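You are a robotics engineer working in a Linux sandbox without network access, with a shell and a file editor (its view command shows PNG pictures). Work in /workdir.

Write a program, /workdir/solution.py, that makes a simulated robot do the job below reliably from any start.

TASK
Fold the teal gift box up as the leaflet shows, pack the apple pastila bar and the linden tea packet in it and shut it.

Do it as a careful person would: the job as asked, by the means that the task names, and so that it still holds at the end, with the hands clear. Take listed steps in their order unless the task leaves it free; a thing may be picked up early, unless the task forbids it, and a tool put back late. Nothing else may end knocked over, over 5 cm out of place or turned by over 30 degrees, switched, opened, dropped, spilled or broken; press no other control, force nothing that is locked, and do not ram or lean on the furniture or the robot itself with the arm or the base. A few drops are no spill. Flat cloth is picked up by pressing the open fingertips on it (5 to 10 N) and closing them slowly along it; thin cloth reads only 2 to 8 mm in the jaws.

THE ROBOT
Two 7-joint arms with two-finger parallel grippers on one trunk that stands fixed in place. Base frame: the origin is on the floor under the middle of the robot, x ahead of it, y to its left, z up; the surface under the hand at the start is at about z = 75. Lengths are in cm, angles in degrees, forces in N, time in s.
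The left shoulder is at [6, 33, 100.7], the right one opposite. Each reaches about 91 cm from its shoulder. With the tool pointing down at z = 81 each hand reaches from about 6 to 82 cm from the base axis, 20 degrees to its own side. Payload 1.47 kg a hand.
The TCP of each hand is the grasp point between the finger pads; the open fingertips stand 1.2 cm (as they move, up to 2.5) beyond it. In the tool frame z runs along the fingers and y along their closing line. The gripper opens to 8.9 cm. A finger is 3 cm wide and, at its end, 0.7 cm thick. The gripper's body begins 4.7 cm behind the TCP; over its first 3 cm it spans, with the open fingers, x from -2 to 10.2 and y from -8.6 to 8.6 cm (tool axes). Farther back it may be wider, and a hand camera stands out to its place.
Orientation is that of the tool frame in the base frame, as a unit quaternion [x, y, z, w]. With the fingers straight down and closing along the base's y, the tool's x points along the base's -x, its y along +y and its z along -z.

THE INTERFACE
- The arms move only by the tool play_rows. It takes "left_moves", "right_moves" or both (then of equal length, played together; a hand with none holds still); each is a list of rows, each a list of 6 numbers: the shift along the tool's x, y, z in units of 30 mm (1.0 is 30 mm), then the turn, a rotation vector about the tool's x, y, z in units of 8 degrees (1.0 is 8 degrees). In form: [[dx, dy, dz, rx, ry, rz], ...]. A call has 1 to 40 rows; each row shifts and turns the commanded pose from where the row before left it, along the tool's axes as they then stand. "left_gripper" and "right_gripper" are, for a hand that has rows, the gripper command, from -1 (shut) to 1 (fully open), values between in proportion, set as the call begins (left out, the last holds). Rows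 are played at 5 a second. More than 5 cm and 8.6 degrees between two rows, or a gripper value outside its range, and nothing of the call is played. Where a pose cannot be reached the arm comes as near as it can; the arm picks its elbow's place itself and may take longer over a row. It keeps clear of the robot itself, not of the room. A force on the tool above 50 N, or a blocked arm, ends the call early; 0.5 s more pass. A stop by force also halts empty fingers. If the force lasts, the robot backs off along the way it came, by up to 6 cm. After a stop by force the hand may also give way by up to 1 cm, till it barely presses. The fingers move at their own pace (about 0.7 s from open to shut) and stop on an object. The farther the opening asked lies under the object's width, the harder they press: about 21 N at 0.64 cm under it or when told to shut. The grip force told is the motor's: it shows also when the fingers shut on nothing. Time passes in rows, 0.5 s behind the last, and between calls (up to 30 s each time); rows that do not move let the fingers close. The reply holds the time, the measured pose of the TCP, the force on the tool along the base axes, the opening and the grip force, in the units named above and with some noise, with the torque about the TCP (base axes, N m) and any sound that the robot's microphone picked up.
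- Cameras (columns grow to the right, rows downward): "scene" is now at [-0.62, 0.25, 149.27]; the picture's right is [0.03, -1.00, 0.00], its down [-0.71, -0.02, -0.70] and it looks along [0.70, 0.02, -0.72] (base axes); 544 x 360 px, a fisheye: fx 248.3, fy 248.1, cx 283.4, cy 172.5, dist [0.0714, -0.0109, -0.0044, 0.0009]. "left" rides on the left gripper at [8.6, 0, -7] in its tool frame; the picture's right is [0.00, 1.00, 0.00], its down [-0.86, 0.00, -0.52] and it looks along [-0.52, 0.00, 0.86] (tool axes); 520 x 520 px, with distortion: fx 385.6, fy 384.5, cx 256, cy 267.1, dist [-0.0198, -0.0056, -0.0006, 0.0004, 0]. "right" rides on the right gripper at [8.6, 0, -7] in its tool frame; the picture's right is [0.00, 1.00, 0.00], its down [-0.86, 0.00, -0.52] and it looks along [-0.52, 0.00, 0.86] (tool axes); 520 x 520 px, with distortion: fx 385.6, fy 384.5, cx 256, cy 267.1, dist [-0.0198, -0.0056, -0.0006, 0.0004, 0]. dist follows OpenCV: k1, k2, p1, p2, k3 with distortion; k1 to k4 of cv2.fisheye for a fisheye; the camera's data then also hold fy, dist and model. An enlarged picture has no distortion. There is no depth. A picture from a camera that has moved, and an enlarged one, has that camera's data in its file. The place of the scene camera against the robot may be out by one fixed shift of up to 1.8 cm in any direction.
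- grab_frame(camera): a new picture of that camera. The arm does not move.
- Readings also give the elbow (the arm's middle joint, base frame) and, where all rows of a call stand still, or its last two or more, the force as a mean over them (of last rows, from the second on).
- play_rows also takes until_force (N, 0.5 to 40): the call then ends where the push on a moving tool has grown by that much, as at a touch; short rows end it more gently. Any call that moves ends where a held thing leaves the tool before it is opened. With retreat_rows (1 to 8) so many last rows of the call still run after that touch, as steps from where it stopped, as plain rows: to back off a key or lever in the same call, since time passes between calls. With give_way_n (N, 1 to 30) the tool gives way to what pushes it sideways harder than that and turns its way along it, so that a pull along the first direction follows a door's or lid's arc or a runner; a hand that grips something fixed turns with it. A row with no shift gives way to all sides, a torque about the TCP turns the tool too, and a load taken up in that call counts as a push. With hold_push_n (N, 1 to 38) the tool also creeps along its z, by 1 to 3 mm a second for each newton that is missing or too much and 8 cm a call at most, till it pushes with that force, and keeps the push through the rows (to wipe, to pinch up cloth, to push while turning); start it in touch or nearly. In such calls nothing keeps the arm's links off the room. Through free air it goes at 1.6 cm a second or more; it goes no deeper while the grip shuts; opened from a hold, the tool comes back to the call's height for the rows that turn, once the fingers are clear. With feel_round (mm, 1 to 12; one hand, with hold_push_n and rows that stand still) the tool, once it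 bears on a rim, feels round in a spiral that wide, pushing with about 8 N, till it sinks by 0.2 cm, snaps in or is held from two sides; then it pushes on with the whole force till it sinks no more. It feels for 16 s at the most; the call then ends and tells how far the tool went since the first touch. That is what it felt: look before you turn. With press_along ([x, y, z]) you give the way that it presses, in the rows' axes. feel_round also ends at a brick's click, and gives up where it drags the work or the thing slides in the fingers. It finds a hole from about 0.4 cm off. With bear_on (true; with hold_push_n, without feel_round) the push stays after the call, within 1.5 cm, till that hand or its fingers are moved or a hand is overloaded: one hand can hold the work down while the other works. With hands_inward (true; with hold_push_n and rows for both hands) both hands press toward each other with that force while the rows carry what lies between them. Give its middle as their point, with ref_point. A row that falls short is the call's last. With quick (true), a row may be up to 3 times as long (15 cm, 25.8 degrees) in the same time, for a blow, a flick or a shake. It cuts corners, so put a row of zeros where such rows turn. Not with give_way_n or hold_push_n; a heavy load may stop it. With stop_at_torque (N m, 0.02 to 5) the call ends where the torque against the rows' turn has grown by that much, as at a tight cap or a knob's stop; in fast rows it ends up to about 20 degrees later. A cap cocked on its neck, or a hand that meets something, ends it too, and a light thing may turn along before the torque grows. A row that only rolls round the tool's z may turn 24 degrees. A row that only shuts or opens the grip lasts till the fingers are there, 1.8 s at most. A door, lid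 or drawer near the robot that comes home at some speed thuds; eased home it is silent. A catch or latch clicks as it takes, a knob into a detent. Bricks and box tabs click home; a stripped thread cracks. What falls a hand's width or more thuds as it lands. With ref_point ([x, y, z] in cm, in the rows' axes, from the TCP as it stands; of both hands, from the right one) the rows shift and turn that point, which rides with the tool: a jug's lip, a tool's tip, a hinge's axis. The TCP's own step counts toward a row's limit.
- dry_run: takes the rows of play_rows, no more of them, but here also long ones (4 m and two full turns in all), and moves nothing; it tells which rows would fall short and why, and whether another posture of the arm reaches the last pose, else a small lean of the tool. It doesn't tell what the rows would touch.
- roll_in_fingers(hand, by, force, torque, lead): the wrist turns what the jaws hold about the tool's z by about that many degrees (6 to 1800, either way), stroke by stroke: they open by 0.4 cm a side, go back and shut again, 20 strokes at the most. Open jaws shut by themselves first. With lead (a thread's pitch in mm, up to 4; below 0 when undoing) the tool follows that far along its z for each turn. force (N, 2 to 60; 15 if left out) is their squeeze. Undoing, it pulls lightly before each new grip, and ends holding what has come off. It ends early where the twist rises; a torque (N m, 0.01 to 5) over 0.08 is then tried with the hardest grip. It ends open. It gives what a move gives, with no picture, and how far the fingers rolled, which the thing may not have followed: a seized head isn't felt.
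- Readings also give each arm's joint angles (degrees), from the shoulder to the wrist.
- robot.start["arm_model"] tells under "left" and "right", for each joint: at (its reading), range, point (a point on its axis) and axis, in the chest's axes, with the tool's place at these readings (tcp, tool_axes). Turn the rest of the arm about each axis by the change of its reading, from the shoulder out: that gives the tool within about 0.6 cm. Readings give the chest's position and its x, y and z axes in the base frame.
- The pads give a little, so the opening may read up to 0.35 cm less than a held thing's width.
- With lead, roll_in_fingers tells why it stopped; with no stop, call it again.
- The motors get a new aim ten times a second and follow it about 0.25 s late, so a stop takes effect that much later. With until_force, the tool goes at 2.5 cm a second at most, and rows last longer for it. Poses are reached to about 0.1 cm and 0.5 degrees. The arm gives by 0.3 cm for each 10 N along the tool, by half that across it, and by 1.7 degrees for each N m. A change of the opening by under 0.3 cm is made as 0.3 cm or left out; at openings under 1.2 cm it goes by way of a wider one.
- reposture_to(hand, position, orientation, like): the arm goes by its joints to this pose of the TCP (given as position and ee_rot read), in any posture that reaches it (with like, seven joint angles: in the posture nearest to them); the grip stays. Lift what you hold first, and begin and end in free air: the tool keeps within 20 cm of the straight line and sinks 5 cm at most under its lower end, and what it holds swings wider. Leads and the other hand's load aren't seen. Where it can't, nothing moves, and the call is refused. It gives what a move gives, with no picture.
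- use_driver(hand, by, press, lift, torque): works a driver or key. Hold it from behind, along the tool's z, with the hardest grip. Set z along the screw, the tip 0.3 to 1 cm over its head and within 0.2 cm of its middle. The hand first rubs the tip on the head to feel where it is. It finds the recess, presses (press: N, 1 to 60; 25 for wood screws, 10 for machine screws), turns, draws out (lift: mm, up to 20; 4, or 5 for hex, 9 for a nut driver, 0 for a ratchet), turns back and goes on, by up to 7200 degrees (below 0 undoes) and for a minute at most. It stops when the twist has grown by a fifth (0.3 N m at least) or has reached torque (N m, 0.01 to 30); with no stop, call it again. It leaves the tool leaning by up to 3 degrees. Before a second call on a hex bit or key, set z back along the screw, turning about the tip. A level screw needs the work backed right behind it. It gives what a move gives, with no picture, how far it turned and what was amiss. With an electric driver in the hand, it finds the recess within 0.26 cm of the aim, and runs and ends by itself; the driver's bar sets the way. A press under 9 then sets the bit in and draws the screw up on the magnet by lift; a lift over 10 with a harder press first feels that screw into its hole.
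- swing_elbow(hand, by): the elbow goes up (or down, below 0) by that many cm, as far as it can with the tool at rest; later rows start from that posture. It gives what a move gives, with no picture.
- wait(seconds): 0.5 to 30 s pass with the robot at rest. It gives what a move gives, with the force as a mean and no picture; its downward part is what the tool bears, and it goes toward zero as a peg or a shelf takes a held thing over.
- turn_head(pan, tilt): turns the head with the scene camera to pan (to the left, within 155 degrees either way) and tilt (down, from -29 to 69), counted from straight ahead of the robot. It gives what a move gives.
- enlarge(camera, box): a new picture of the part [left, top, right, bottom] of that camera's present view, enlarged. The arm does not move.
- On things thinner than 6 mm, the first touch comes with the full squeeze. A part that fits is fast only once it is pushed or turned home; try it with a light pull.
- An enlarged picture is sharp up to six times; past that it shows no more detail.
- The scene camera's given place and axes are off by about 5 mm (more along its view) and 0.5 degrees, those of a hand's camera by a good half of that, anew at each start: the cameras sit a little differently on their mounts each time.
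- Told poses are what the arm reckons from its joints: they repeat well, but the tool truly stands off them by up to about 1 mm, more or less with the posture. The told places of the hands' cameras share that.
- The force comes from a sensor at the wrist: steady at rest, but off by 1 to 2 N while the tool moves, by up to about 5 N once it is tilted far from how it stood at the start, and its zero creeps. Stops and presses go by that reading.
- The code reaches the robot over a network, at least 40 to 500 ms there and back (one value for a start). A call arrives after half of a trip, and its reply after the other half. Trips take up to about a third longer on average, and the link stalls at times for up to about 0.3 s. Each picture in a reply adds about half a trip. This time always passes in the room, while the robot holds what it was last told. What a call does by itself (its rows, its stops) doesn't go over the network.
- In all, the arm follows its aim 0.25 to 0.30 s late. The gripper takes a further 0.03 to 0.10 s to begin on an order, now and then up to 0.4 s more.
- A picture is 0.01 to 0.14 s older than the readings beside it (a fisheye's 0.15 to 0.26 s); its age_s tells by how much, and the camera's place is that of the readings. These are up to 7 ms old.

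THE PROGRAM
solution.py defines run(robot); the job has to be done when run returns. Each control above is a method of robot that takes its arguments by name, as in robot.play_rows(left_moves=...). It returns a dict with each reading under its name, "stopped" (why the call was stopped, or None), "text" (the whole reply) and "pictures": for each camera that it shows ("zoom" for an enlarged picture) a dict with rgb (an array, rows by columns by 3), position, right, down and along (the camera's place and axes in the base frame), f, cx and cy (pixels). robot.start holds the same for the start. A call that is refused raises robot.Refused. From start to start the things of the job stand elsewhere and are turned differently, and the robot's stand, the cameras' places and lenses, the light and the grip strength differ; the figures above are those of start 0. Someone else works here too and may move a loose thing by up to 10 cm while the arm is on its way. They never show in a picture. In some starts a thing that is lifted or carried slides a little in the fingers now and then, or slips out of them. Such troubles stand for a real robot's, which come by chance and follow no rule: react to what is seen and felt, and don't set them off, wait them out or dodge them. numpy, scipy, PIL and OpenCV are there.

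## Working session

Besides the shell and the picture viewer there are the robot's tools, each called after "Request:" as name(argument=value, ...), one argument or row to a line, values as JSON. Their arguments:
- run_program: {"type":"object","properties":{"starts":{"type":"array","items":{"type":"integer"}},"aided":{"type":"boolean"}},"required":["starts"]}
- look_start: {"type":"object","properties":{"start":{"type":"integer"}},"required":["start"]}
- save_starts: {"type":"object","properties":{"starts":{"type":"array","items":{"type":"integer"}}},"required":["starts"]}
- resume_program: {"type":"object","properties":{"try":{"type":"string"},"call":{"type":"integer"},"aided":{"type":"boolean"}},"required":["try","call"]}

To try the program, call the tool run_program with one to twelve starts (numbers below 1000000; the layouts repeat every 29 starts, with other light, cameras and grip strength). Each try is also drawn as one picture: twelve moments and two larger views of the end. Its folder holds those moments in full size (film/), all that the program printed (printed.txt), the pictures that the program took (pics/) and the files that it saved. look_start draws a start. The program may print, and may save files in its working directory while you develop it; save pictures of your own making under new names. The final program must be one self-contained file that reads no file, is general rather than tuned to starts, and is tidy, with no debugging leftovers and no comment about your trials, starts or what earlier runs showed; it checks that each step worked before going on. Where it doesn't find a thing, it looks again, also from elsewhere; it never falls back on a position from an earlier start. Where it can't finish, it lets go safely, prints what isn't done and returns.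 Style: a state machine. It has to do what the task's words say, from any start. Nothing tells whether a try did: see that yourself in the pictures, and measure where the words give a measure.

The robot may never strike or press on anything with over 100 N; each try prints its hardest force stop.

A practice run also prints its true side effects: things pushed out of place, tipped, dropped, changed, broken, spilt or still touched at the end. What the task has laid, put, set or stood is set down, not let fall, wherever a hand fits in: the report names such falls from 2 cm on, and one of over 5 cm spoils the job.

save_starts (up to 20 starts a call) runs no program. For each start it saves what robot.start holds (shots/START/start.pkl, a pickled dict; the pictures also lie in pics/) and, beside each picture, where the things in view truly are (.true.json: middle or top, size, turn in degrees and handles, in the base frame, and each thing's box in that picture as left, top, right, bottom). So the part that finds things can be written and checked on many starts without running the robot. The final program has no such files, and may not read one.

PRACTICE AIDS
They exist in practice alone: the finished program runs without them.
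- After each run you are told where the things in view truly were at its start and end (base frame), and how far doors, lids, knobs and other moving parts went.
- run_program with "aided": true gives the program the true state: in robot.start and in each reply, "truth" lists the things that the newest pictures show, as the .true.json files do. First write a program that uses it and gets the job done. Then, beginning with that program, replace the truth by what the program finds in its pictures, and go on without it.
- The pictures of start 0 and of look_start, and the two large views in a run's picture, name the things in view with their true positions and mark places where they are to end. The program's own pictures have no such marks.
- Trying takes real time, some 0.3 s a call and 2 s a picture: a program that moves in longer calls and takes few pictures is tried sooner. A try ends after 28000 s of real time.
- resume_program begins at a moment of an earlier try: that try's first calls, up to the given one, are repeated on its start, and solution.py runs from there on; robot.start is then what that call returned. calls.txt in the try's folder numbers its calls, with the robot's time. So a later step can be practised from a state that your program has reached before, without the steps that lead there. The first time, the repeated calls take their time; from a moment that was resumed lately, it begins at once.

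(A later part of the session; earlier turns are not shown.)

```bash
cd /workdir; ls; wc -l src/*; cat solution.py | head -30; cat dev/shim.py
```

```text
dev
pics
runs
shots
solution.py
src
start0
   87 src/a_base.py
   95 src/b_model.py
  243 src/c_vision.py
  190 src/d_arms.py
  147 src/e_eyes.py
   97 src/f_poses.py
  197 src/g_bench.py
  577 src/h_job.py
 1633 total
import sys; sys.path.insert(0,'/workdir/dev')
from shim import *
def run(robot):
    print(robot.start['text'][:1500])
    j=dev_job(robot,'073_start3/job_137*',140); s=j
    hand, holder = s.helper, s.carrier
    print('holder tip',s.where(holder,fingertip(5)),s.force(holder),'ball',s.where(hand,BALL),s.force(hand))
    s.eyes.from_hand(hand); s.eyes.from_hand(holder)
    s.release(LEFT,s.arms.width(LEFT)+2,9); s.peek('rel',(LEFT,RIGHT))
    s.arms.shift(LEFT, max(0, 20 - s.where(LEFT)[2]) * UP); s.peek('up',(LEFT,RIGHT))
    s.park(LEFT); s.peek('park',(LEFT,RIGHT))
    s.release(RIGHT,s.arms.width(RIGHT)+2,9); s.peek('rel',(LEFT,RIGHT))
"""dev wrapper: logs truth, numbers calls, pickles the job at each state"""
import glob,pickle,sys,os,time
SRC=''.join(open(f).read() for f in sorted(glob.glob('/workdir/src/?_*.py')))
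exec(compile(SRC,'main.py','exec'))
np.set_printoptions(precision=2,suppress=True,linewidth=220)
NAMES={'front':'front wall','back':'back wall','lid':'lid','tuck':'tuck flap'}
for s_,n_ in((1,'right'),(-1,'left')):
    for k_,v_ in(('front ear','front ear'),('back ear','back ear'),('outer','outer wall'),('top','wall top'),('inner','inner wall'),('wing','lid wing')): NAMES[k_,s_]=n_+' '+v_
def short(k): return {'floor':'tilt','front':'F','back':'B','lid':'lid','tuck':'T'}[k] if isinstance(k,str) else ('R' if k[1]>0 else 'L')+''.join(w[0] for w in k[0].split())
class Proxy:
    def __init__(s,robot,n=0):
        s.r=robot; s.n=n; s.Refused=robot.Refused; s.truth={}; s.seen=[]; s.pics=[]
        s.start=dict(robot.start)
        if 'arm_model' not in s.start: s.start['arm_model']=pickle.load(open('/workdir/shots/5/start.pkl','rb'))['arm_model']
        s.note(s.start)
    def note(s,r):
        T=r.get('truth') or []
        if r.get('pictures'):
            s.seen=[t['name'].replace('teal gift box ','') for t in T]; s.truth.update(zip(s.seen,T))
        if r.get('stopped') and 'as was asked' not in r['text']: print(f'[{s.n} stop: {r["stopped"][11:70] if "left the tool" not in r["stopped"] else "left tool"}]',end=' ')
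        for l in r['text'].split('\n'):
            if 'out of reach' in l: print(f'[{s.n} {l[:16]}{l[56:150]}]',end=' ')
        if r.get('heard'): print(f'[{s.n} heard {r["heard"]}]',end=' ')
    def __getattr__(s,k):
        def f(**a):
            s.n+=1; r=getattr(s.r,k)(**a); s.note(r); s.last=r; return r
        return f
    def state(s):
        if 'teal gift box' not in s.seen: return None
        b=s.truth['teal gift box']; c=np.array(b['centre'][:2]); yaw=b['yaw']; A=[(0,0)]; P=[c]
        for n,l in {'front wall':(0,-5.4),'back wall':(0,5.4),'right outer wall':(8.83,0),'left outer wall':(-8.83,0)}.items():
            if n in s.seen: A.append(l); P.append(s.truth[n]['pivot'][:2])
        if len(A)>2:
            A=np.array(A,float); P=np.array(P); a=A-A.mean(0); p=P-P.mean(0)
            y2=np.degrees(np.arctan2((a[:,0]*p[:,1]-a[:,1]*p[:,0]).sum(),(a*p).sum())); yaw+=np.clip(wrap(y2-yaw),-.5,.5)
            c=P.mean(0)-spin(UP,yaw)[:2,:2]@A.mean(0)
        return {'x':c[0],'y':c[1],'yaw':yaw,'tilt':b['tilt'],**{k:s.truth[n]['now'] for k,n in NAMES.items() if n in s.seen}}
class Stop(Exception): pass
_estimate=Eyes.estimate
def estimate(s,guess,folds,slack=8):
    px=s.arms.robot; st,ag,v=r=_estimate(s,guess,folds,slack)
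    if not isinstance(px,Proxy): return r
    T=px.state(); Dev.looks.append((px.n,dict(px.last['pictures']['zoom']),dict(guess),(folds,slack),dict(st),T))
    if T:
        e=spin(UP,T['yaw'])[:2,:2].T@[st['x']-T['x'],st['y']-T['y']]; ey=wrap(st['yaw']-T['yaw'])
        out=[f"{short(k)}{st[k]:.0f}/{T[k]:.0f}" for k in NAMES if k in T and (abs(st[k]-T[k])>(3.5 if k in folds else 14))]
        if T['tilt']>1 or st['floor']: out.append(f"tilt{st['floor']:.1f}/{T['tilt']}")
        if np.abs(e).max()>.28 or abs(ey)>.9: out.append(f"e{e[0]:.2f},{e[1]:.2f},{ey:.1f}")
        if apart(st,guess)>1: out.append(f"moved{apart(st,guess):.1f}")
        if out or ag<.6: print(f"<{px.n} a{ag:.2f}",*out,end='> ')
    else: print(f"<{px.n} a{ag:.2f}",*[f"{short(k)}{st[k]:.0f}" for k in folds],end='> ')
    return r
Eyes.estimate=estimate
class Dev(Job):
    stop=None; looks=[]; extra=[]; cheat=False
    def enter(s,state):
        px=s.arms.robot; s.arms.robot=None; s.arms.reading={k:v for k,v in s.arms.reading.items() if k not in('pictures','truth')}
        pickle.dump((state,px.n,s.__dict__),open(f'job_{px.n:03d}_{state}.pkl','wb')); s.arms.robot=px
        print(f'\n#{px.n} {state} F{s.box["front"]:.0f} B{s.box["back"]:.0f} L{s.box["lid"]:.0f}:',end=' ',flush=True)
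        if state==s.stop: raise Stop
        return super().enter(state)
    def look(s,folds=None,slack=8):
        v=super().look(folds,slack)
        for k,a in (folds or {}).items():
            if k[0]=='back ear' and a==89: s.eyes.from_hand(HAND[k[1]]); Dev.extra.append((s.arms.robot.n,'ear',k,s.arms.robot.last['pictures'][HAND[k[1]]],s.arms.pose(HAND[k[1]]),dict(s.box)))
        return v
    def true_packet(s,p):
        px=s.arms.robot
        for n in px.seen:
            if p.name==n: return px.truth[n]
    def slide_in_fingers(s,hand):
        d=super().slide_in_fingers(hand); p=s.held[hand]; t=s.true_packet(p); pos,ax=s.arms.pose(hand)
        Dev.extra.append((s.arms.robot.n,'hand',p.name,s.arms.robot.last['pictures'][hand],(pos,ax),dict(s.box),t))
        print(f'slide {d:.2f}',*([((np.array(t['centre'])-pos)@ax).round(2),t.get('tilt')] if t else []),end=' '); return d
    def lies_in_box(s,p):
        r=super().lies_in_box(p); t=s.true_packet(p)
        print(f'{p.colour} at',s.in_box(p.place).round(1),*(['true',s.in_box(np.array(t['centre'])).round(1),t.get('tilt')] if t else []),r,end=' '); return r
    def check_grip(s,hand,least,most,thing):
        if thing[:6]=='folded': print(f"w{s.arms.width(hand)}",end=' ')
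        super().check_grip(hand,least,most,thing)
    def peek(s,tag='',hands=()):
        rims=np.concatenate(outlines(s.box)); s.eyes.zoom((rims.min(0)+rims.max(0))/2,25); T=s.arms.robot.state()
        if T:
            e=spin(UP,T['yaw'])[:2,:2].T@[T['x']-s.box['x'],T['y']-s.box['y']]
            print(f"({tag} d{e[0]:.1f},{e[1]:.1f},{wrap(T['yaw']-s.box['yaw']):.0f}",*[f"{short(k)}{T[k]:.0f}" for k in NAMES if k in T and abs(T[k])>1.5],*[f"{h[0]}{s.force(h).round(0)}" for h in hands],end=') ')
def dev_run(robot,resume=None,stop=None,cls=Dev,cheat=False):
    open('main.py','w').write(SRC); t0=time.time(); cls.stop=stop; cls.cheat=cheat
    px=Proxy(robot); job=cls(px); state='survey'
    if resume:
        class U(pickle.Unpickler):
            def find_class(s,m,n): return globals()[n] if n in('Arms','Eyes','Chain','View','Packet') else super().find_class(m,n)
        state,px.n,job.__dict__=U(open(glob.glob('/workdir/runs/'+resume)[0],'rb')).load(); job.arms.robot=px
    try: job.run(state)
    except Stop: pass
    finally: pickle.dump(Dev.looks,open('looks.pkl','wb')); pickle.dump(Dev.extra,open('extra.pkl','wb')); print(f'real {time.time()-t0:.0f}s')
    return job
def dev_job(robot,resume,n,cls=Dev):
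    px=Proxy(robot); job=cls(px)
    class U(pickle.Unpickler):
        def find_class(s,m,n): return globals()[n] if n in('Arms','Eyes','Chain','View','Packet') else super().find_class(m,n)
    _,_,job.__dict__=U(open(glob.glob('/workdir/runs/'+resume)[0],'rb')).load(); job.arms.robot=px; px.n=n
    job.arms.call('wait',seconds=.5); job.arms.aim={h:job.arms.pose(h) for h in SIDE}
    job.peek('start'); T=px.state(); job.box.update({k:v for k,v in T.items() if k!='tilt'}); return job
```

```bash
cd /workdir; cat src/a_base.py src/b_model.py
```

```text
"""Folds the teal gift box, packs the pastila bar and the tea packet, and shuts the lid.

Lengths are in cm, angles in degrees and forces in N. The box frame has its origin under
the middle of the box's floor, x along the box, y toward the lid and z up.
"""
import re
from collections import Counter, namedtuple
from functools import partial

import cv2
import numpy as np
from scipy.optimize import least_squares
from scipy.spatial.transform import Rotation

LEFT, RIGHT = "left", "right"
SIDE = {LEFT: 1, RIGHT: -1}
HAND = {1: LEFT, -1: RIGHT}
EX, EY, UP = np.eye(3)


class Failed(Exception):
    """A step did not have the effect that it should."""


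# ---------------------------------------------------------------- geometry

def vec(v):
    return np.array([*v, 0.0][:3], float)


def unit(v):
    return np.asarray(v, float) / np.linalg.norm(v)


def cos_sin(angle):
    return np.cos(np.radians(angle)), np.sin(np.radians(angle))


def wrap(angle, period=360):
    return (angle + period / 2) % period - period / 2


def spin(axis, angle):
    """The rotation matrix for a turn about a unit axis."""
    x, y, z = axis
    k = np.array([[0, -z, y], [z, 0, -x], [-y, x, 0]])
    c, s = cos_sin(angle)
    return np.eye(3) + s * k + (1 - c) * k @ k


def rotvec(matrix):
    return Rotation.from_matrix(matrix).as_rotvec(degrees=True)


def from_rotvec(v):
    angle = np.linalg.norm(v)
    return spin(v / angle, angle) if angle > 1e-9 else np.eye(3)


def ray(toward, angle):
    """The direction that rises by an angle from a level one."""
    c, s = cos_sin(angle)
    return c * toward + s * UP


def turned(pose, point, axis, angle):
    """A pose (position, axes) after a turn about an axis through a point."""
    q = spin(axis, angle)
    return point + q @ (pose[0] - point), q @ pose[1]


def shifted(pose, by):
    return pose[0] + by, pose[1]


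def backed(pose, by):
    """A hand's pose, drawn back along its fingers."""
    return shifted(pose, -by * pose[1][:, 2])


def compose(frame, pose):
    return frame[0] + frame[1] @ pose[0], frame[1] @ pose[1]


def relative(frame, pose):
    return (pose[0] - frame[0]) @ frame[1], frame[1].T @ pose[1]


# ---------------------------------------------------------------- the box

HALF_CARD = 0.15
WALL_Y, SIDE_X, LID_X, LID_LENGTH = 5.4, 8.83, 7.7, 10.44
FRONT_HEIGHT = 6.25


class Panel:
    """A convex piece of the flat blank, hinged to its parent along its first edge."""

    def __init__(self, parent, outline, creases=()):
        self.parent = parent
        self.corners = corners = np.array([(x, y, HALF_CARD) for x, y in outline])
        edges = np.roll(corners, -1, 0) - corners
        lengths = np.linalg.norm(edges, axis=1)
        normals = np.cross(edges, UP) / lengths[:, None]
        self.normals = normals * np.sign(normals[0] @ (corners[0] - corners.mean(0)))
        self.offsets = (self.normals * corners).sum(1)
        self.axis = np.cross(UP, self.normals[0])
        marks = [(i, t) for i, length in enumerate(lengths)
                 for n in [max(1, round(length / 0.6))] for t in (np.arange(n) + 0.5) / n]
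        self.rim = np.array([corners[i] + t * edges[i] for i, t in marks])
        self.rim_normals = np.array([self.normals[i] for i, _ in marks])
        self.rim_is_cut = np.array([i not in (0, *creases) for i, _ in marks])


def make_panels():
    def across(points):
        return [(-points[0][0], points[0][1]), *points, *[(-x, y) for x, y in points[:0:-1]]]

    panels = {
        "floor": Panel(None, across([(SIDE_X, -WALL_Y), (SIDE_X, WALL_Y)]), (1, 2, 3)),
        "front": Panel("floor", across([(8.5, -WALL_Y), (8.5, -WALL_Y - FRONT_HEIGHT)]), (1, 3)),
        "back": Panel("floor", across([(8.5, WALL_Y), (8.5, 11.71)]), (1, 2, 3)),
        "lid": Panel("back", across([(LID_X, 11.71), (LID_X, 22.15)]), (1, 2, 3)),
        "tuck": Panel("lid", across([(7.25, 22.15), (7.25, 25.9), (6.7, 27.05), (5.3, 27.8)])),
    }
    for s in (1, -1):
        def strip(x0, y0, x1, y1):
            return [(s * x0, -y0), (s * x0, y0), (s * x1, y1), (s * x1, -y1)]

        for wall, t in (("front", -1), ("back", 1)):
            ear = [(8.5, 11.45), (8.5, 5.7), (13.45, 5.7), (13.45, 9.9), (11.0, 11.32)]
            panels[wall + " ear", s] = Panel(wall, [(s * x, t * y) for x, y in ear])
        panels["outer", s] = Panel("floor", strip(SIDE_X, 5.55, 15.13, 5.55), (2,))
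        panels["top", s] = Panel(("outer", s), strip(15.13, 5.1, 15.81, 5.1), (2,))
        panels["inner", s] = Panel(("top", s), strip(15.81, 5.1, 21.85, 4.87))
        wing = [(LID_X, 21.5), (LID_X, 11.85), (9.6, 12.45), (11.5, 14.1), (13.1, 16.45), (13.1, 19.6)]
        panels["wing", s] = Panel("lid", [(s * x, y) for x, y in wing])
    return panels


PANELS = make_panels()


def box_frame(state):
    return np.array([state["x"], state["y"], state["z"]]), spin(UP, state["yaw"])


def apart(state, other):
    """About how far the ends of the floor lie apart in two states."""
    shift = np.hypot(state["x"] - other["x"], state["y"] - other["y"])
    return shift + SIDE_X * np.radians(abs(wrap(state["yaw"] - other["yaw"])))


def placements(state):
    """Where each panel lies in the base frame: a rotation and a shift from the flat blank.

    A state holds the box's x, y, z and yaw, and under each panel's name the angle of its fold.
    The floor's is the angle by which it is tipped about its front edge.
    """
    placed = {}
    for name, panel in PANELS.items():
        axes, shift = placed[panel.parent] if panel.parent else box_frame(state)[::-1]
        fold, hinge = spin(panel.axis, state[name]), panel.corners[0]
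        placed[name] = axes @ fold, shift + axes @ (hinge - fold @ hinge)
    return placed


def outlines(state):
    return [PANELS[name].corners @ axes.T + shift for name, (axes, shift) in placements(state).items()]


class Packet:
    """One of the things to pack, and where it was last seen."""

    def __init__(self, name, colour, size):
        self.name, self.colour, self.size = name, colour, np.array(size)
        self.radius = np.linalg.norm(size[:2]) / 2
        self.place, self.yaw = None, 0.0

    def corners(self, x, y, z, yaw):
        cube = np.array([(i, j, k) for i in (-0.5, 0.5) for j in (-0.5, 0.5) for k in (0, 1)])
        return (cube * self.size) @ spin(UP, yaw).T + [x, y, z]
```

```bash
cd /workdir; cat src/c_vision.py src/d_arms.py
```

```text
# ---------------------------------------------------------------- vision

TEAL_LEVEL = 0.42
LENS_ERRORS = {camera: [(camera, i) for i in range(6)] for camera in ("scene", LEFT, RIGHT)}


class View:
    """A picture, its camera and its colour classes.

    The state holds six corrections for each camera, along and about the axes of its mount.
    """

    def __init__(self, picture, camera="scene", mount=np.eye(3)):
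        self.camera, self.mount = camera, mount
        self.position = np.array(picture["position"], float)
        self.axes = np.array([picture[k] for k in ("right", "down", "along")], float).T
        self.focal = np.array([picture["f"], picture.get("fy", picture["f"])])
        self.centre = np.array([picture["cx"], picture["cy"]])
        self.dist, self.fisheye = picture.get("dist"), picture.get("model") == "fisheye"
        self.rgb = cv2.GaussianBlur(np.asarray(picture["rgb"], np.float32), (0, 0), 0.7)
        r, g, b = cv2.split(self.rgb)
        cool, blue = np.log((g + 8) / (r + 8)), np.log((b + 8) / (g + 8))
        self.teal = cool - np.abs(blue)
        self.sharp_teal = g - r - np.abs(b - g)
        table = (cool > 0.12) & (blue > 0.02) & (self.teal < TEAL_LEVEL) & (g > 40)
        table_cool, table_blue = (np.median(c[table]) if table.any() else 0.3 for c in (cool, blue))
        near = (np.abs(cool - table_cool - 0.05) < 0.2) & (np.abs(blue - table_blue) < 0.13)
        self.table = np.float32(near & (self.teal < TEAL_LEVEL))
        self.teal_over_table = np.float32(self.teal > TEAL_LEVEL) - self.table
        self.pale = np.float32((cool + blue < table_cool + table_blue - 0.25) & (g > 80))
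        self.colours = {"red": np.float32((cool < -0.4) & (cool < blue)),
                        "yellow": np.float32((blue < -0.4) & (cool > -0.4))}

    def eye(self, state):
        fix = np.array([state[k] for k in LENS_ERRORS[self.camera]])
        return self.position + self.mount @ fix[:3], from_rotvec(self.mount @ fix[3:]) @ self.axes

    def project(self, points, state):
        position, axes = self.eye(state)
        local = (points - position) @ axes
        xy, z, k = local[..., :2], local[..., 2:], self.dist
        if self.fisheye:
            r = np.linalg.norm(xy, axis=-1, keepdims=True) + 1e-9
            t = np.arctan2(r, z)
            xy = xy / r * t * np.polyval([*k[3::-1], 1], t * t)
        else:
            xy = xy / np.maximum(z, 1e-3)
            if k is not None:
                r2 = np.minimum((xy * xy).sum(-1, keepdims=True), 2)
                p = np.array([k[3], k[2]])
                xy = xy * (np.polyval([k[4], k[1], k[0], 1], r2) + 2 * (xy @ p)[..., None]) + r2 * p
        return self.centre + self.focal * xy

    def scale(self, point, state):
        """Pixels to the cm near a point."""
        return self.focal[0] / np.linalg.norm(point - self.eye(state)[0])


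def sample(image, pixels):
    pixels = np.float32(pixels)
    return cv2.remap(image, pixels[..., 0], pixels[..., 1], cv2.INTER_LINEAR)


class Edges:
    """The points of the model's rim at which a view should show teal ending."""

    def __init__(self, view, state):
        self.view = view
        placed, eye = placements(state), view.eye(state)[0]
        faces, parts = [], []
        for index, (name, panel) in enumerate(PANELS.items()):
            axes, shift = placed[name]
            local_eye = (eye - shift) @ axes
            face = np.sign(local_eye[2]) * HALF_CARD * UP
            faces.append((axes, shift, local_eye, HALF_CARD + face[2]))
            sight = local_eye - panel.rim
            sight /= np.linalg.norm(sight, axis=1)[:, None]
            striped = panel.rim_is_cut & ((sight * panel.rim_normals).sum(1) > 0.4)
            rim = panel.rim + face
            parts.append((np.full(len(rim), index), rim, rim @ axes.T + shift,
                          panel.rim_normals @ axes.T, striped, np.abs(sight[:, 2]) > 0.15))
        owner, local, points, normals, striped, usable = map(np.concatenate, zip(*parts))
        for index, (panel, (axes, shift, local_eye, level)) in enumerate(zip(PANELS.values(), faces)):
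            for offset in (-0.25, 0.3):
                rays = (points + offset * normals - shift) @ axes - local_eye
                depth = (level - local_eye[2]) / (rays[:, 2] + 1e-12)
                hits = (local_eye + rays * depth[:, None]) @ panel.normals.T - panel.offsets
                met = (hits.max(1) < 0.1) & (depth > 0) & (owner != index)
                usable &= ~(met & (depth < 0.996 if offset < 0 else (depth < 1.002) | ~striped))
        self.owner, self.local = owner[usable], local[usable]
        points, normals = points[usable], normals[usable]
        self.pixels = view.project(points, state)
        outward = view.project(points + 0.1 * normals, state) - self.pixels
        turns = np.array([axes[:, 2] for axes, *_ in faces])[self.owner]
        along = view.project(points + 0.1 * np.cross(normals, turns), state) - self.pixels
        across = along[:, ::-1] * [1, -1] / (np.linalg.norm(along, axis=1)[:, None] + 1e-9)
        self.across = across * np.sign((across * outward).sum(1))[:, None]
        self.scale = view.scale(placed["floor"][1], state)

    def search(self, reach):
        """Finds where the teal ends, within reach cm of each point."""
        margin = int(0.7 * self.scale) + 2
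        half = int(reach * self.scale) + 2
        steps = np.arange(-half - 4, half + margin + 1)
        line = self.pixels[:, None] + steps[None, :, None] * self.across[:, None]
        sharp, teal, table = (sample(i, line) for i in (self.view.sharp_teal, self.view.teal, self.view.table))
        teal = teal > TEAL_LEVEL

        def part(values, by):
            return values[:, 4 + by:2 * half + 5 + by]

        before, drop, after = (part(sharp, k - 1) - part(sharp, k + 1) for k in (-1, 0, 1))
        ends = part(teal, -2) & part(teal, -4) & ~(part(teal, 1) & part(teal, 2))
        open_beyond = (part(table, margin) > 0.5) | part(teal, margin)
        good = ends & open_beyond & (drop >= before) & (drop > after) & (drop > 10)
        offsets = np.arange(-half, half + 1)
        rows, best = np.arange(len(line)), np.where(good, np.abs(offsets), 1e9).argmin(1)
        a, b, c = before[rows, best], drop[rows, best], after[rows, best]
        self.found = good[rows, best]
        self.gap = offsets[best] + np.clip(0.5 * (a - c) / np.minimum(a - 2 * b + c, -1e-6), -0.5, 0.5)
        clear = (part(table, 0) > 0.5) | part(teal, 0)
        self.unhidden = self.found | (clear.mean(1) > 0.6)
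        return self

    def misfit(self, state, placed):
        """How many cm each found edge lies from the model's."""
        axes, shifts = (np.array(v)[self.owner] for v in zip(*placed.values()))
        pixels = self.view.project(np.einsum("nij,nj->ni", axes, self.local) + shifts, state)
        return ((((pixels - self.pixels) * self.across).sum(1) - self.gap) / self.scale)[self.found]

    def score(self):
        """Grows with each point that lies on an edge of the picture, and falls with each that plainly does not."""
        nearness = self.found * np.exp(-(self.gap / self.scale / 0.3) ** 2)
        return (nearness - 0.5 * (1 - nearness) * self.unhidden).sum()

    def support(self, names=None):
        """How many points of the panels lie on an edge of the picture, and how many are in plain sight."""
        mine = np.isin(self.owner, [i for i, name in enumerate(PANELS) if names is None or name in names])
        return (mine & self.found & (np.abs(self.gap) < 0.2 * self.scale)).sum(), (mine & self.unhidden).sum()


def fit(views, state, spread, reaches=(1.5, 1.0, 0.6, 0.4, 0.3, 0.3)):
    """Moves the entries of the state that spread names till the model's edges meet the views'."""
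    keys, prior = list(spread), state
    sigma = np.array([spread[k] for k in keys])
    for reach in reaches:
        edges = [Edges(view, state).search(reach) for view in views]

        def misfits(trial):
            placed = placements(trial)
            return np.concatenate([e.misfit(trial, placed) for e in edges])

        errors = misfits(state)
        slopes = np.array([misfits({**state, k: state[k] + 0.01}) - errors for k in keys]).T / 0.01
        drift = np.array([state[k] - prior[k] for k in keys])
        step = np.zeros(len(keys))
        for _ in range(6):
            weights = 1 / (1 + ((errors + slopes @ step) / (0.25 * reach)) ** 2) ** 2 / 0.12 ** 2
            normal = slopes.T @ (slopes * weights[:, None]) + np.diag(sigma ** -2.0)
            step = -np.linalg.solve(normal, slopes.T @ (weights * errors) + drift / sigma ** 2)
        state = {**state, **{k: state[k] + d for k, d in zip(keys, step)}}
    return state


def merit(view, state):
    """How well the model's rim and its silhouette suit a view; for choosing among states that differ widely."""
    silhouette = np.zeros(view.teal.shape, np.float32)
    for outline in outlines(state):
        cv2.fillConvexPoly(silhouette, np.int32(view.project(outline, state).round()), 1)
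    edges = Edges(view, state).search(0.6)
    return edges.score() + 0.6 * (silhouette * view.teal_over_table).sum() / edges.scale ** 2


def agreement(view, state, names=None):
    """The share of the model's rim in plain sight that lies on edges of the picture."""
    on_edge, in_sight = Edges(view, state).search(0.4).support(names)
    return on_edge / max(in_sight, 40 if names is None else 10)


class Plan:
    """A square of a level plane as a view shows it, rectified: columns along x, rows along y."""

    def __init__(self, view, state, centre, half, pitch):
        self.eye, self.level, self.pitch = view.eye(state)[0], centre[2], pitch
        steps = pitch * np.arange(-round(half / pitch), round(half / pitch) + 1)
        self.points = centre + np.dstack([*np.meshgrid(steps, steps), np.zeros((len(steps),) * 2)])
        self.origin = self.points[0, 0, :2]
        self.pixels = view.project(self.points, state)

    def image(self, layer):
        return sample(layer, self.pixels)

    def cast(self, points):
        """Where on the plane the points appear."""
        rays = points - self.eye
        return (self.eye + rays * (self.level - self.eye[2]) / rays[:, 2:])[:, :2]

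    def cells(self, points):
        return np.int32(np.round((points[..., :2] - self.origin) / self.pitch))


def match_box(view, state, turns, reach):
    """Slides and turns the model's silhouette to where it best covers the teal."""
    centre = box_frame(state)[0]
    plan, window = Plan(view, state, centre, 32 + reach, 0.5), Plan(view, state, centre, 32, 0.5)
    image = plan.image(view.teal_over_table)
    matches = []
    for turn in turns:
        trial = {**state, "yaw": state["yaw"] + turn}
        stencil = np.zeros(window.points.shape[:2], np.float32)
        for outline in outlines(trial):
            cv2.fillConvexPoly(stencil, window.cells(window.cast(outline)), 1)
        scores = cv2.matchTemplate(image, 2 * stencil - cv2.dilate(stencil, np.ones((9, 9))), cv2.TM_CCORR)
        _, score, _, cell = cv2.minMaxLoc(scores)
        x, y = centre[:2] + 0.5 * np.array(cell) - reach
        matches.append((score, {**trial, "x": x, "y": y}))
    return max(matches, key=lambda match: match[0])[1]


def match_packet(view, state, packet, centre, half):
    """The x, y and yaw of the patch whose outline is most like the packet's, or None.

    Patches are tried in the packet's colour alone, and together with its label and any glare.
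    """
    plan = Plan(view, state, centre + UP * packet.size[2] / 2, half, 0.15)
    coloured, pale = (plan.image(layer) > 0.5 for layer in (view.colours[packet.colour], view.pale))
    bearings, area = np.array(cos_sin(np.arange(0, 360, 7.5))), packet.size[:2].prod() / plan.pitch ** 2

    def misfit(p, hull):
        outline = plan.cast(packet.corners(p[0], p[1], centre[2], p[2]))
        return (outline @ bearings).max(0) - (hull @ bearings).max(0)

    matches = []
    for mask in (coloured, coloured | pale):
        count, labels = cv2.connectedComponents(cv2.morphologyEx(np.uint8(mask), cv2.MORPH_CLOSE, np.ones((7, 7))))
        for label in np.flatnonzero(np.bincount(labels[coloured], minlength=count) > 0.15 * area):
            cells = cv2.convexHull(np.argwhere(labels.T == label))[:, 0]
            if 0.7 < cv2.contourArea(cells) / area < 2.2:
                hull = plan.origin + plan.pitch * cells
                matches += [least_squares(misfit, [*hull.mean(0), yaw], args=[hull]) for yaw in (10, 70, 130)]
    best = min(matches, key=lambda match: match.cost, default=None)
    return best.x if best is not None and np.sqrt(np.mean(best.fun ** 2)) < 0.4 else None


# ---------------------------------------------------------------- the arms

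FULL_WIDTH = 8.9
HAND_CAMERA, HAND_SIGHT = np.array([8.6, 0, -7]), unit([-0.52, 0, 0.86])
BALL = 1.42 * UP  # the middle of the rounded end that the shut fingers make, in the tool frame


def fingertip(width=0.0):
    """The point between the fingertips, in the tool frame."""
    return (np.sqrt(5.5 ** 2 - (width / 2 - 0.9) ** 2) - 3.0) * UP


def pad_tip(axes, toward, width):
    """The end of the pad of the finger that lies toward a direction, in the tool frame."""
    return fingertip(width) + np.sign(axes[:, 1] @ toward) * width / 2 * EY


def pointing(along, camera):
    """Tool axes with the fingers along a direction and the camera on a given side."""
    z = unit(along)
    x = unit(camera - z * (camera @ z))
    return np.column_stack([x, np.cross(z, x), z])


def leaning(lean, camera):
    """Tool axes with the fingers down and the hand leaning toward x and y by a pair of angles."""
    return pointing(-np.tan(np.radians(vec(lean))) - UP, camera)


def posed(point, axes, local=fingertip()):
    """The pose that puts a point of the tool frame at a place."""
    return vec(point) - axes @ local, axes


class Chain:
    """The kinematics of one arm."""

    def __init__(self, start, hand):
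        model = start["arm_model"][hand]
        chest, origin = np.array(start["chest axes"]).T, np.array(start["chest position"])
        self.at, self.range = np.array(model["at"]), np.array(model["range"])
        self.points = np.array(model["point"]) @ chest.T + origin
        self.axes = [unit(chest @ axis) for axis in model["axis"]]
        self.tool = chest @ model["tcp"] + origin, chest @ np.array(model["tool_axes"]).T

    def solve(self, pose, joints):
        """Joint angles near the given ones for a pose, and how far they miss it."""
        for _ in range(60):
            link, pivots, axes = (np.zeros(3), np.eye(3)), [], []
            for point, axis, change in zip(self.points, self.axes, joints - self.at):
                pivots.append(link[0] + link[1] @ point)
                axes.append(link[1] @ axis)
                link = turned(link, pivots[-1], axes[-1], change)
            tool = compose(link, self.tool)
            error = np.r_[pose[0] - tool[0], 20 * np.radians(rotvec(pose[1] @ tool[1].T))]
            if np.abs(error).max() < 0.02:
                break
            slopes = np.r_[np.cross(axes, tool[0] - pivots).T, 20 * np.array(axes).T]
            step = np.degrees(slopes.T @ np.linalg.solve(slopes @ slopes.T + 2 * np.eye(6), error))
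            joints = joints + step * min(1, 15 / np.abs(step).max())
            joints[:6] = np.clip(joints[:6], self.range[:6, 0] + 3, self.range[:6, 1] - 3)
        return joints, np.abs(error).max()


class Arms:
    """Moves the hands through poses of the base frame and keeps the latest readings."""

    def __init__(self, robot):
        self.robot, self.reading, self.clicks = robot, robot.start, 0
        self.chains = {hand: Chain(robot.start, hand) for hand in SIDE}
        self.aim = {hand: self.pose(hand) for hand in SIDE}

    def call(self, control, **arguments):
        reply = getattr(self.robot, control)(**arguments)
        if "left_position" in reply:
            self.reading = reply
        self.clicks += str(reply.get("heard")).count("click")
        return reply

    def pose(self, hand):
        axes = Rotation.from_quat(self.reading[hand + "_ee_rot"]).as_matrix()
        return np.array(self.reading[hand + "_position"], float), axes

    def force(self, hand):
        return np.array(self.reading.get(hand + "_mean force", self.reading[hand + "_ft_force"]))

    def width(self, hand):
        return self.reading[hand + "_gripper_width"]

    def joints(self, hand):
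        return np.array(self.reading[hand + "_joint angles"], float)

    def reaches(self, hand, pose):
        """Whether the arm gets to a pose with a little to spare."""
        outward = unit(pose[0] - self.chains[hand].points[0])
        return self.chains[hand].solve(shifted(pose, 1.5 * outward), self.joints(hand))[1] < 0.05

    def subdivide(self, ways, step, turn):
        """Cuts the hands' ways into equally many poses that lie at most a row apart."""
        last, poses = {hand: self.aim[hand] for hand in ways}, {hand: [] for hand in ways}
        for i in range(max(map(len, ways.values()))):
            goals = {hand: way[min(i, len(way) - 1)] for hand, way in ways.items()}
            legs = {hand: (goal[0] - last[hand][0], rotvec(last[hand][1].T @ goal[1]))
                    for hand, goal in goals.items()}
            count = int(max(max(np.linalg.norm(shift) / step, np.linalg.norm(twist) / turn)
                            for shift, twist in legs.values()) - 1e-6) + 1
            for hand, (shift, twist) in legs.items():
                poses[hand] += [(last[hand][0] + t * shift, last[hand][1] @ from_rotvec(t * twist))
                                for t in np.arange(1, count + 1) / count]
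            last = goals
        return poses

    def play(self, ways, width=None, step=3.0, turn=7.0, still=0, carrying=False, **options):
        """Takes each hand through its poses. Tells whether an expected touch ended the move.

        Card that slides off shut fingers stops a move as a lost load does; unless carrying, the move goes on.
        """
        poses = self.subdivide(ways, step, turn)
        poses = {hand: way + way[-1:] * still for hand, way in poses.items()}
        while any(poses.values()):
            for hand, way in poses.items():
                steps = map(relative, [self.aim[hand], *way], way[:40])
                options[hand + "_moves"] = [[*map(float, np.r_[p / 3, rotvec(r) / 8])] for p, r in steps]
                if width is not None:
                    options[hand + "_gripper"] = min(1.0, 2 * width / FULL_WIDTH - 1)
            reply = self.call("play_rows", **options)
            short = "out of reach" in reply["text"]
            for hand, way in poses.items():
                goal = way[:40][-1]
                lost = reply["stopped"] or short or "hold_push_n" in options
                self.aim[hand] = self.pose(hand) if lost else goal
                if short and np.linalg.norm(self.pose(hand)[0] - goal[0]) > 2:
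                    raise Failed(f"the {hand} hand fell short of its aim")
            if not reply["stopped"]:
                poses = {hand: way[40:] for hand, way in poses.items()}
            elif "until_force" in options and "as was asked" in reply["text"]:
                return True
            elif "left the tool" not in reply["text"]:
                raise Failed(f"the move was stopped: {reply['stopped']}")
            elif carrying:
                raise Failed("the load slipped out of the fingers")
            elif "hold_push_n" in options:
                break
            else:
                row = int(re.search(r"stopped in row (\d+)", reply["text"]).group(1))
                rest = {hand: way[min(row, len(way) - 1):] for hand, way in poses.items()}
                poses = self.subdivide(rest, step, turn)
        return False

    def route(self, hand, goal):
        """A straight way to a pose, rolling the way round that the wrist's last joint allows."""
        start = self.aim[hand]
        bend = np.cross(start[1][:, 2], goal[1][:, 2])
        angle = np.degrees(np.arctan2(np.linalg.norm(bend), start[1][:, 2] @ goal[1][:, 2]))
        swing = bend / (np.linalg.norm(bend) + 1e-12) * angle
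        short = rotvec((from_rotvec(swing) @ start[1]).T @ goal[1])[2]
        ways = []
        for roll in (short, short - np.copysign(360, short)):
            count = int(max(np.hypot(roll, angle) / 7.5, np.linalg.norm(goal[0] - start[0]) / 4)) + 1
            way = [(start[0] + t * (goal[0] - start[0]), from_rotvec(t * swing) @ start[1] @ spin(UP, t * roll))
                   for t in np.arange(1, count + 1) / count]
            joints, excess = self.joints(hand), 0
            for pose in way[2::3] + way[-1:]:
                joints = self.chains[hand].solve(pose, joints)[0]
                excess = max(excess, abs(joints[6]) - 168)
            if excess <= 0:
                return way
            ways.append((excess, way))
        return min(ways, key=lambda way: way[0])[1]

    def travel(self, goals, width=None, **options):
        self.play({hand: self.route(hand, goal) for hand, goal in goals.items()}, width, 4.5, 8.2, **options)

    def shift(self, hand, by):
        """Shifts a hand, whatever it was aimed at, and takes where it ends as its aim."""
        self.play({hand: [shifted(self.aim[hand], by)]}, step=2.5, still=1)
        self.aim[hand] = self.pose(hand)

    def grip(self, hands, width):
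        self.play({hand: [self.aim[hand]] for hand in hands}, width, still=3)

    def press(self, hand, force, rows=6, **options):
        """Pushes straight down on what lies just under the fingers."""
        down = [*map(float, -self.aim[hand][1][2])]
        self.play({hand: [self.aim[hand]]}, still=rows, hold_push_n=force, press_along=down, **options)

    def wait(self, seconds):
        self.call("wait", seconds=seconds)
```

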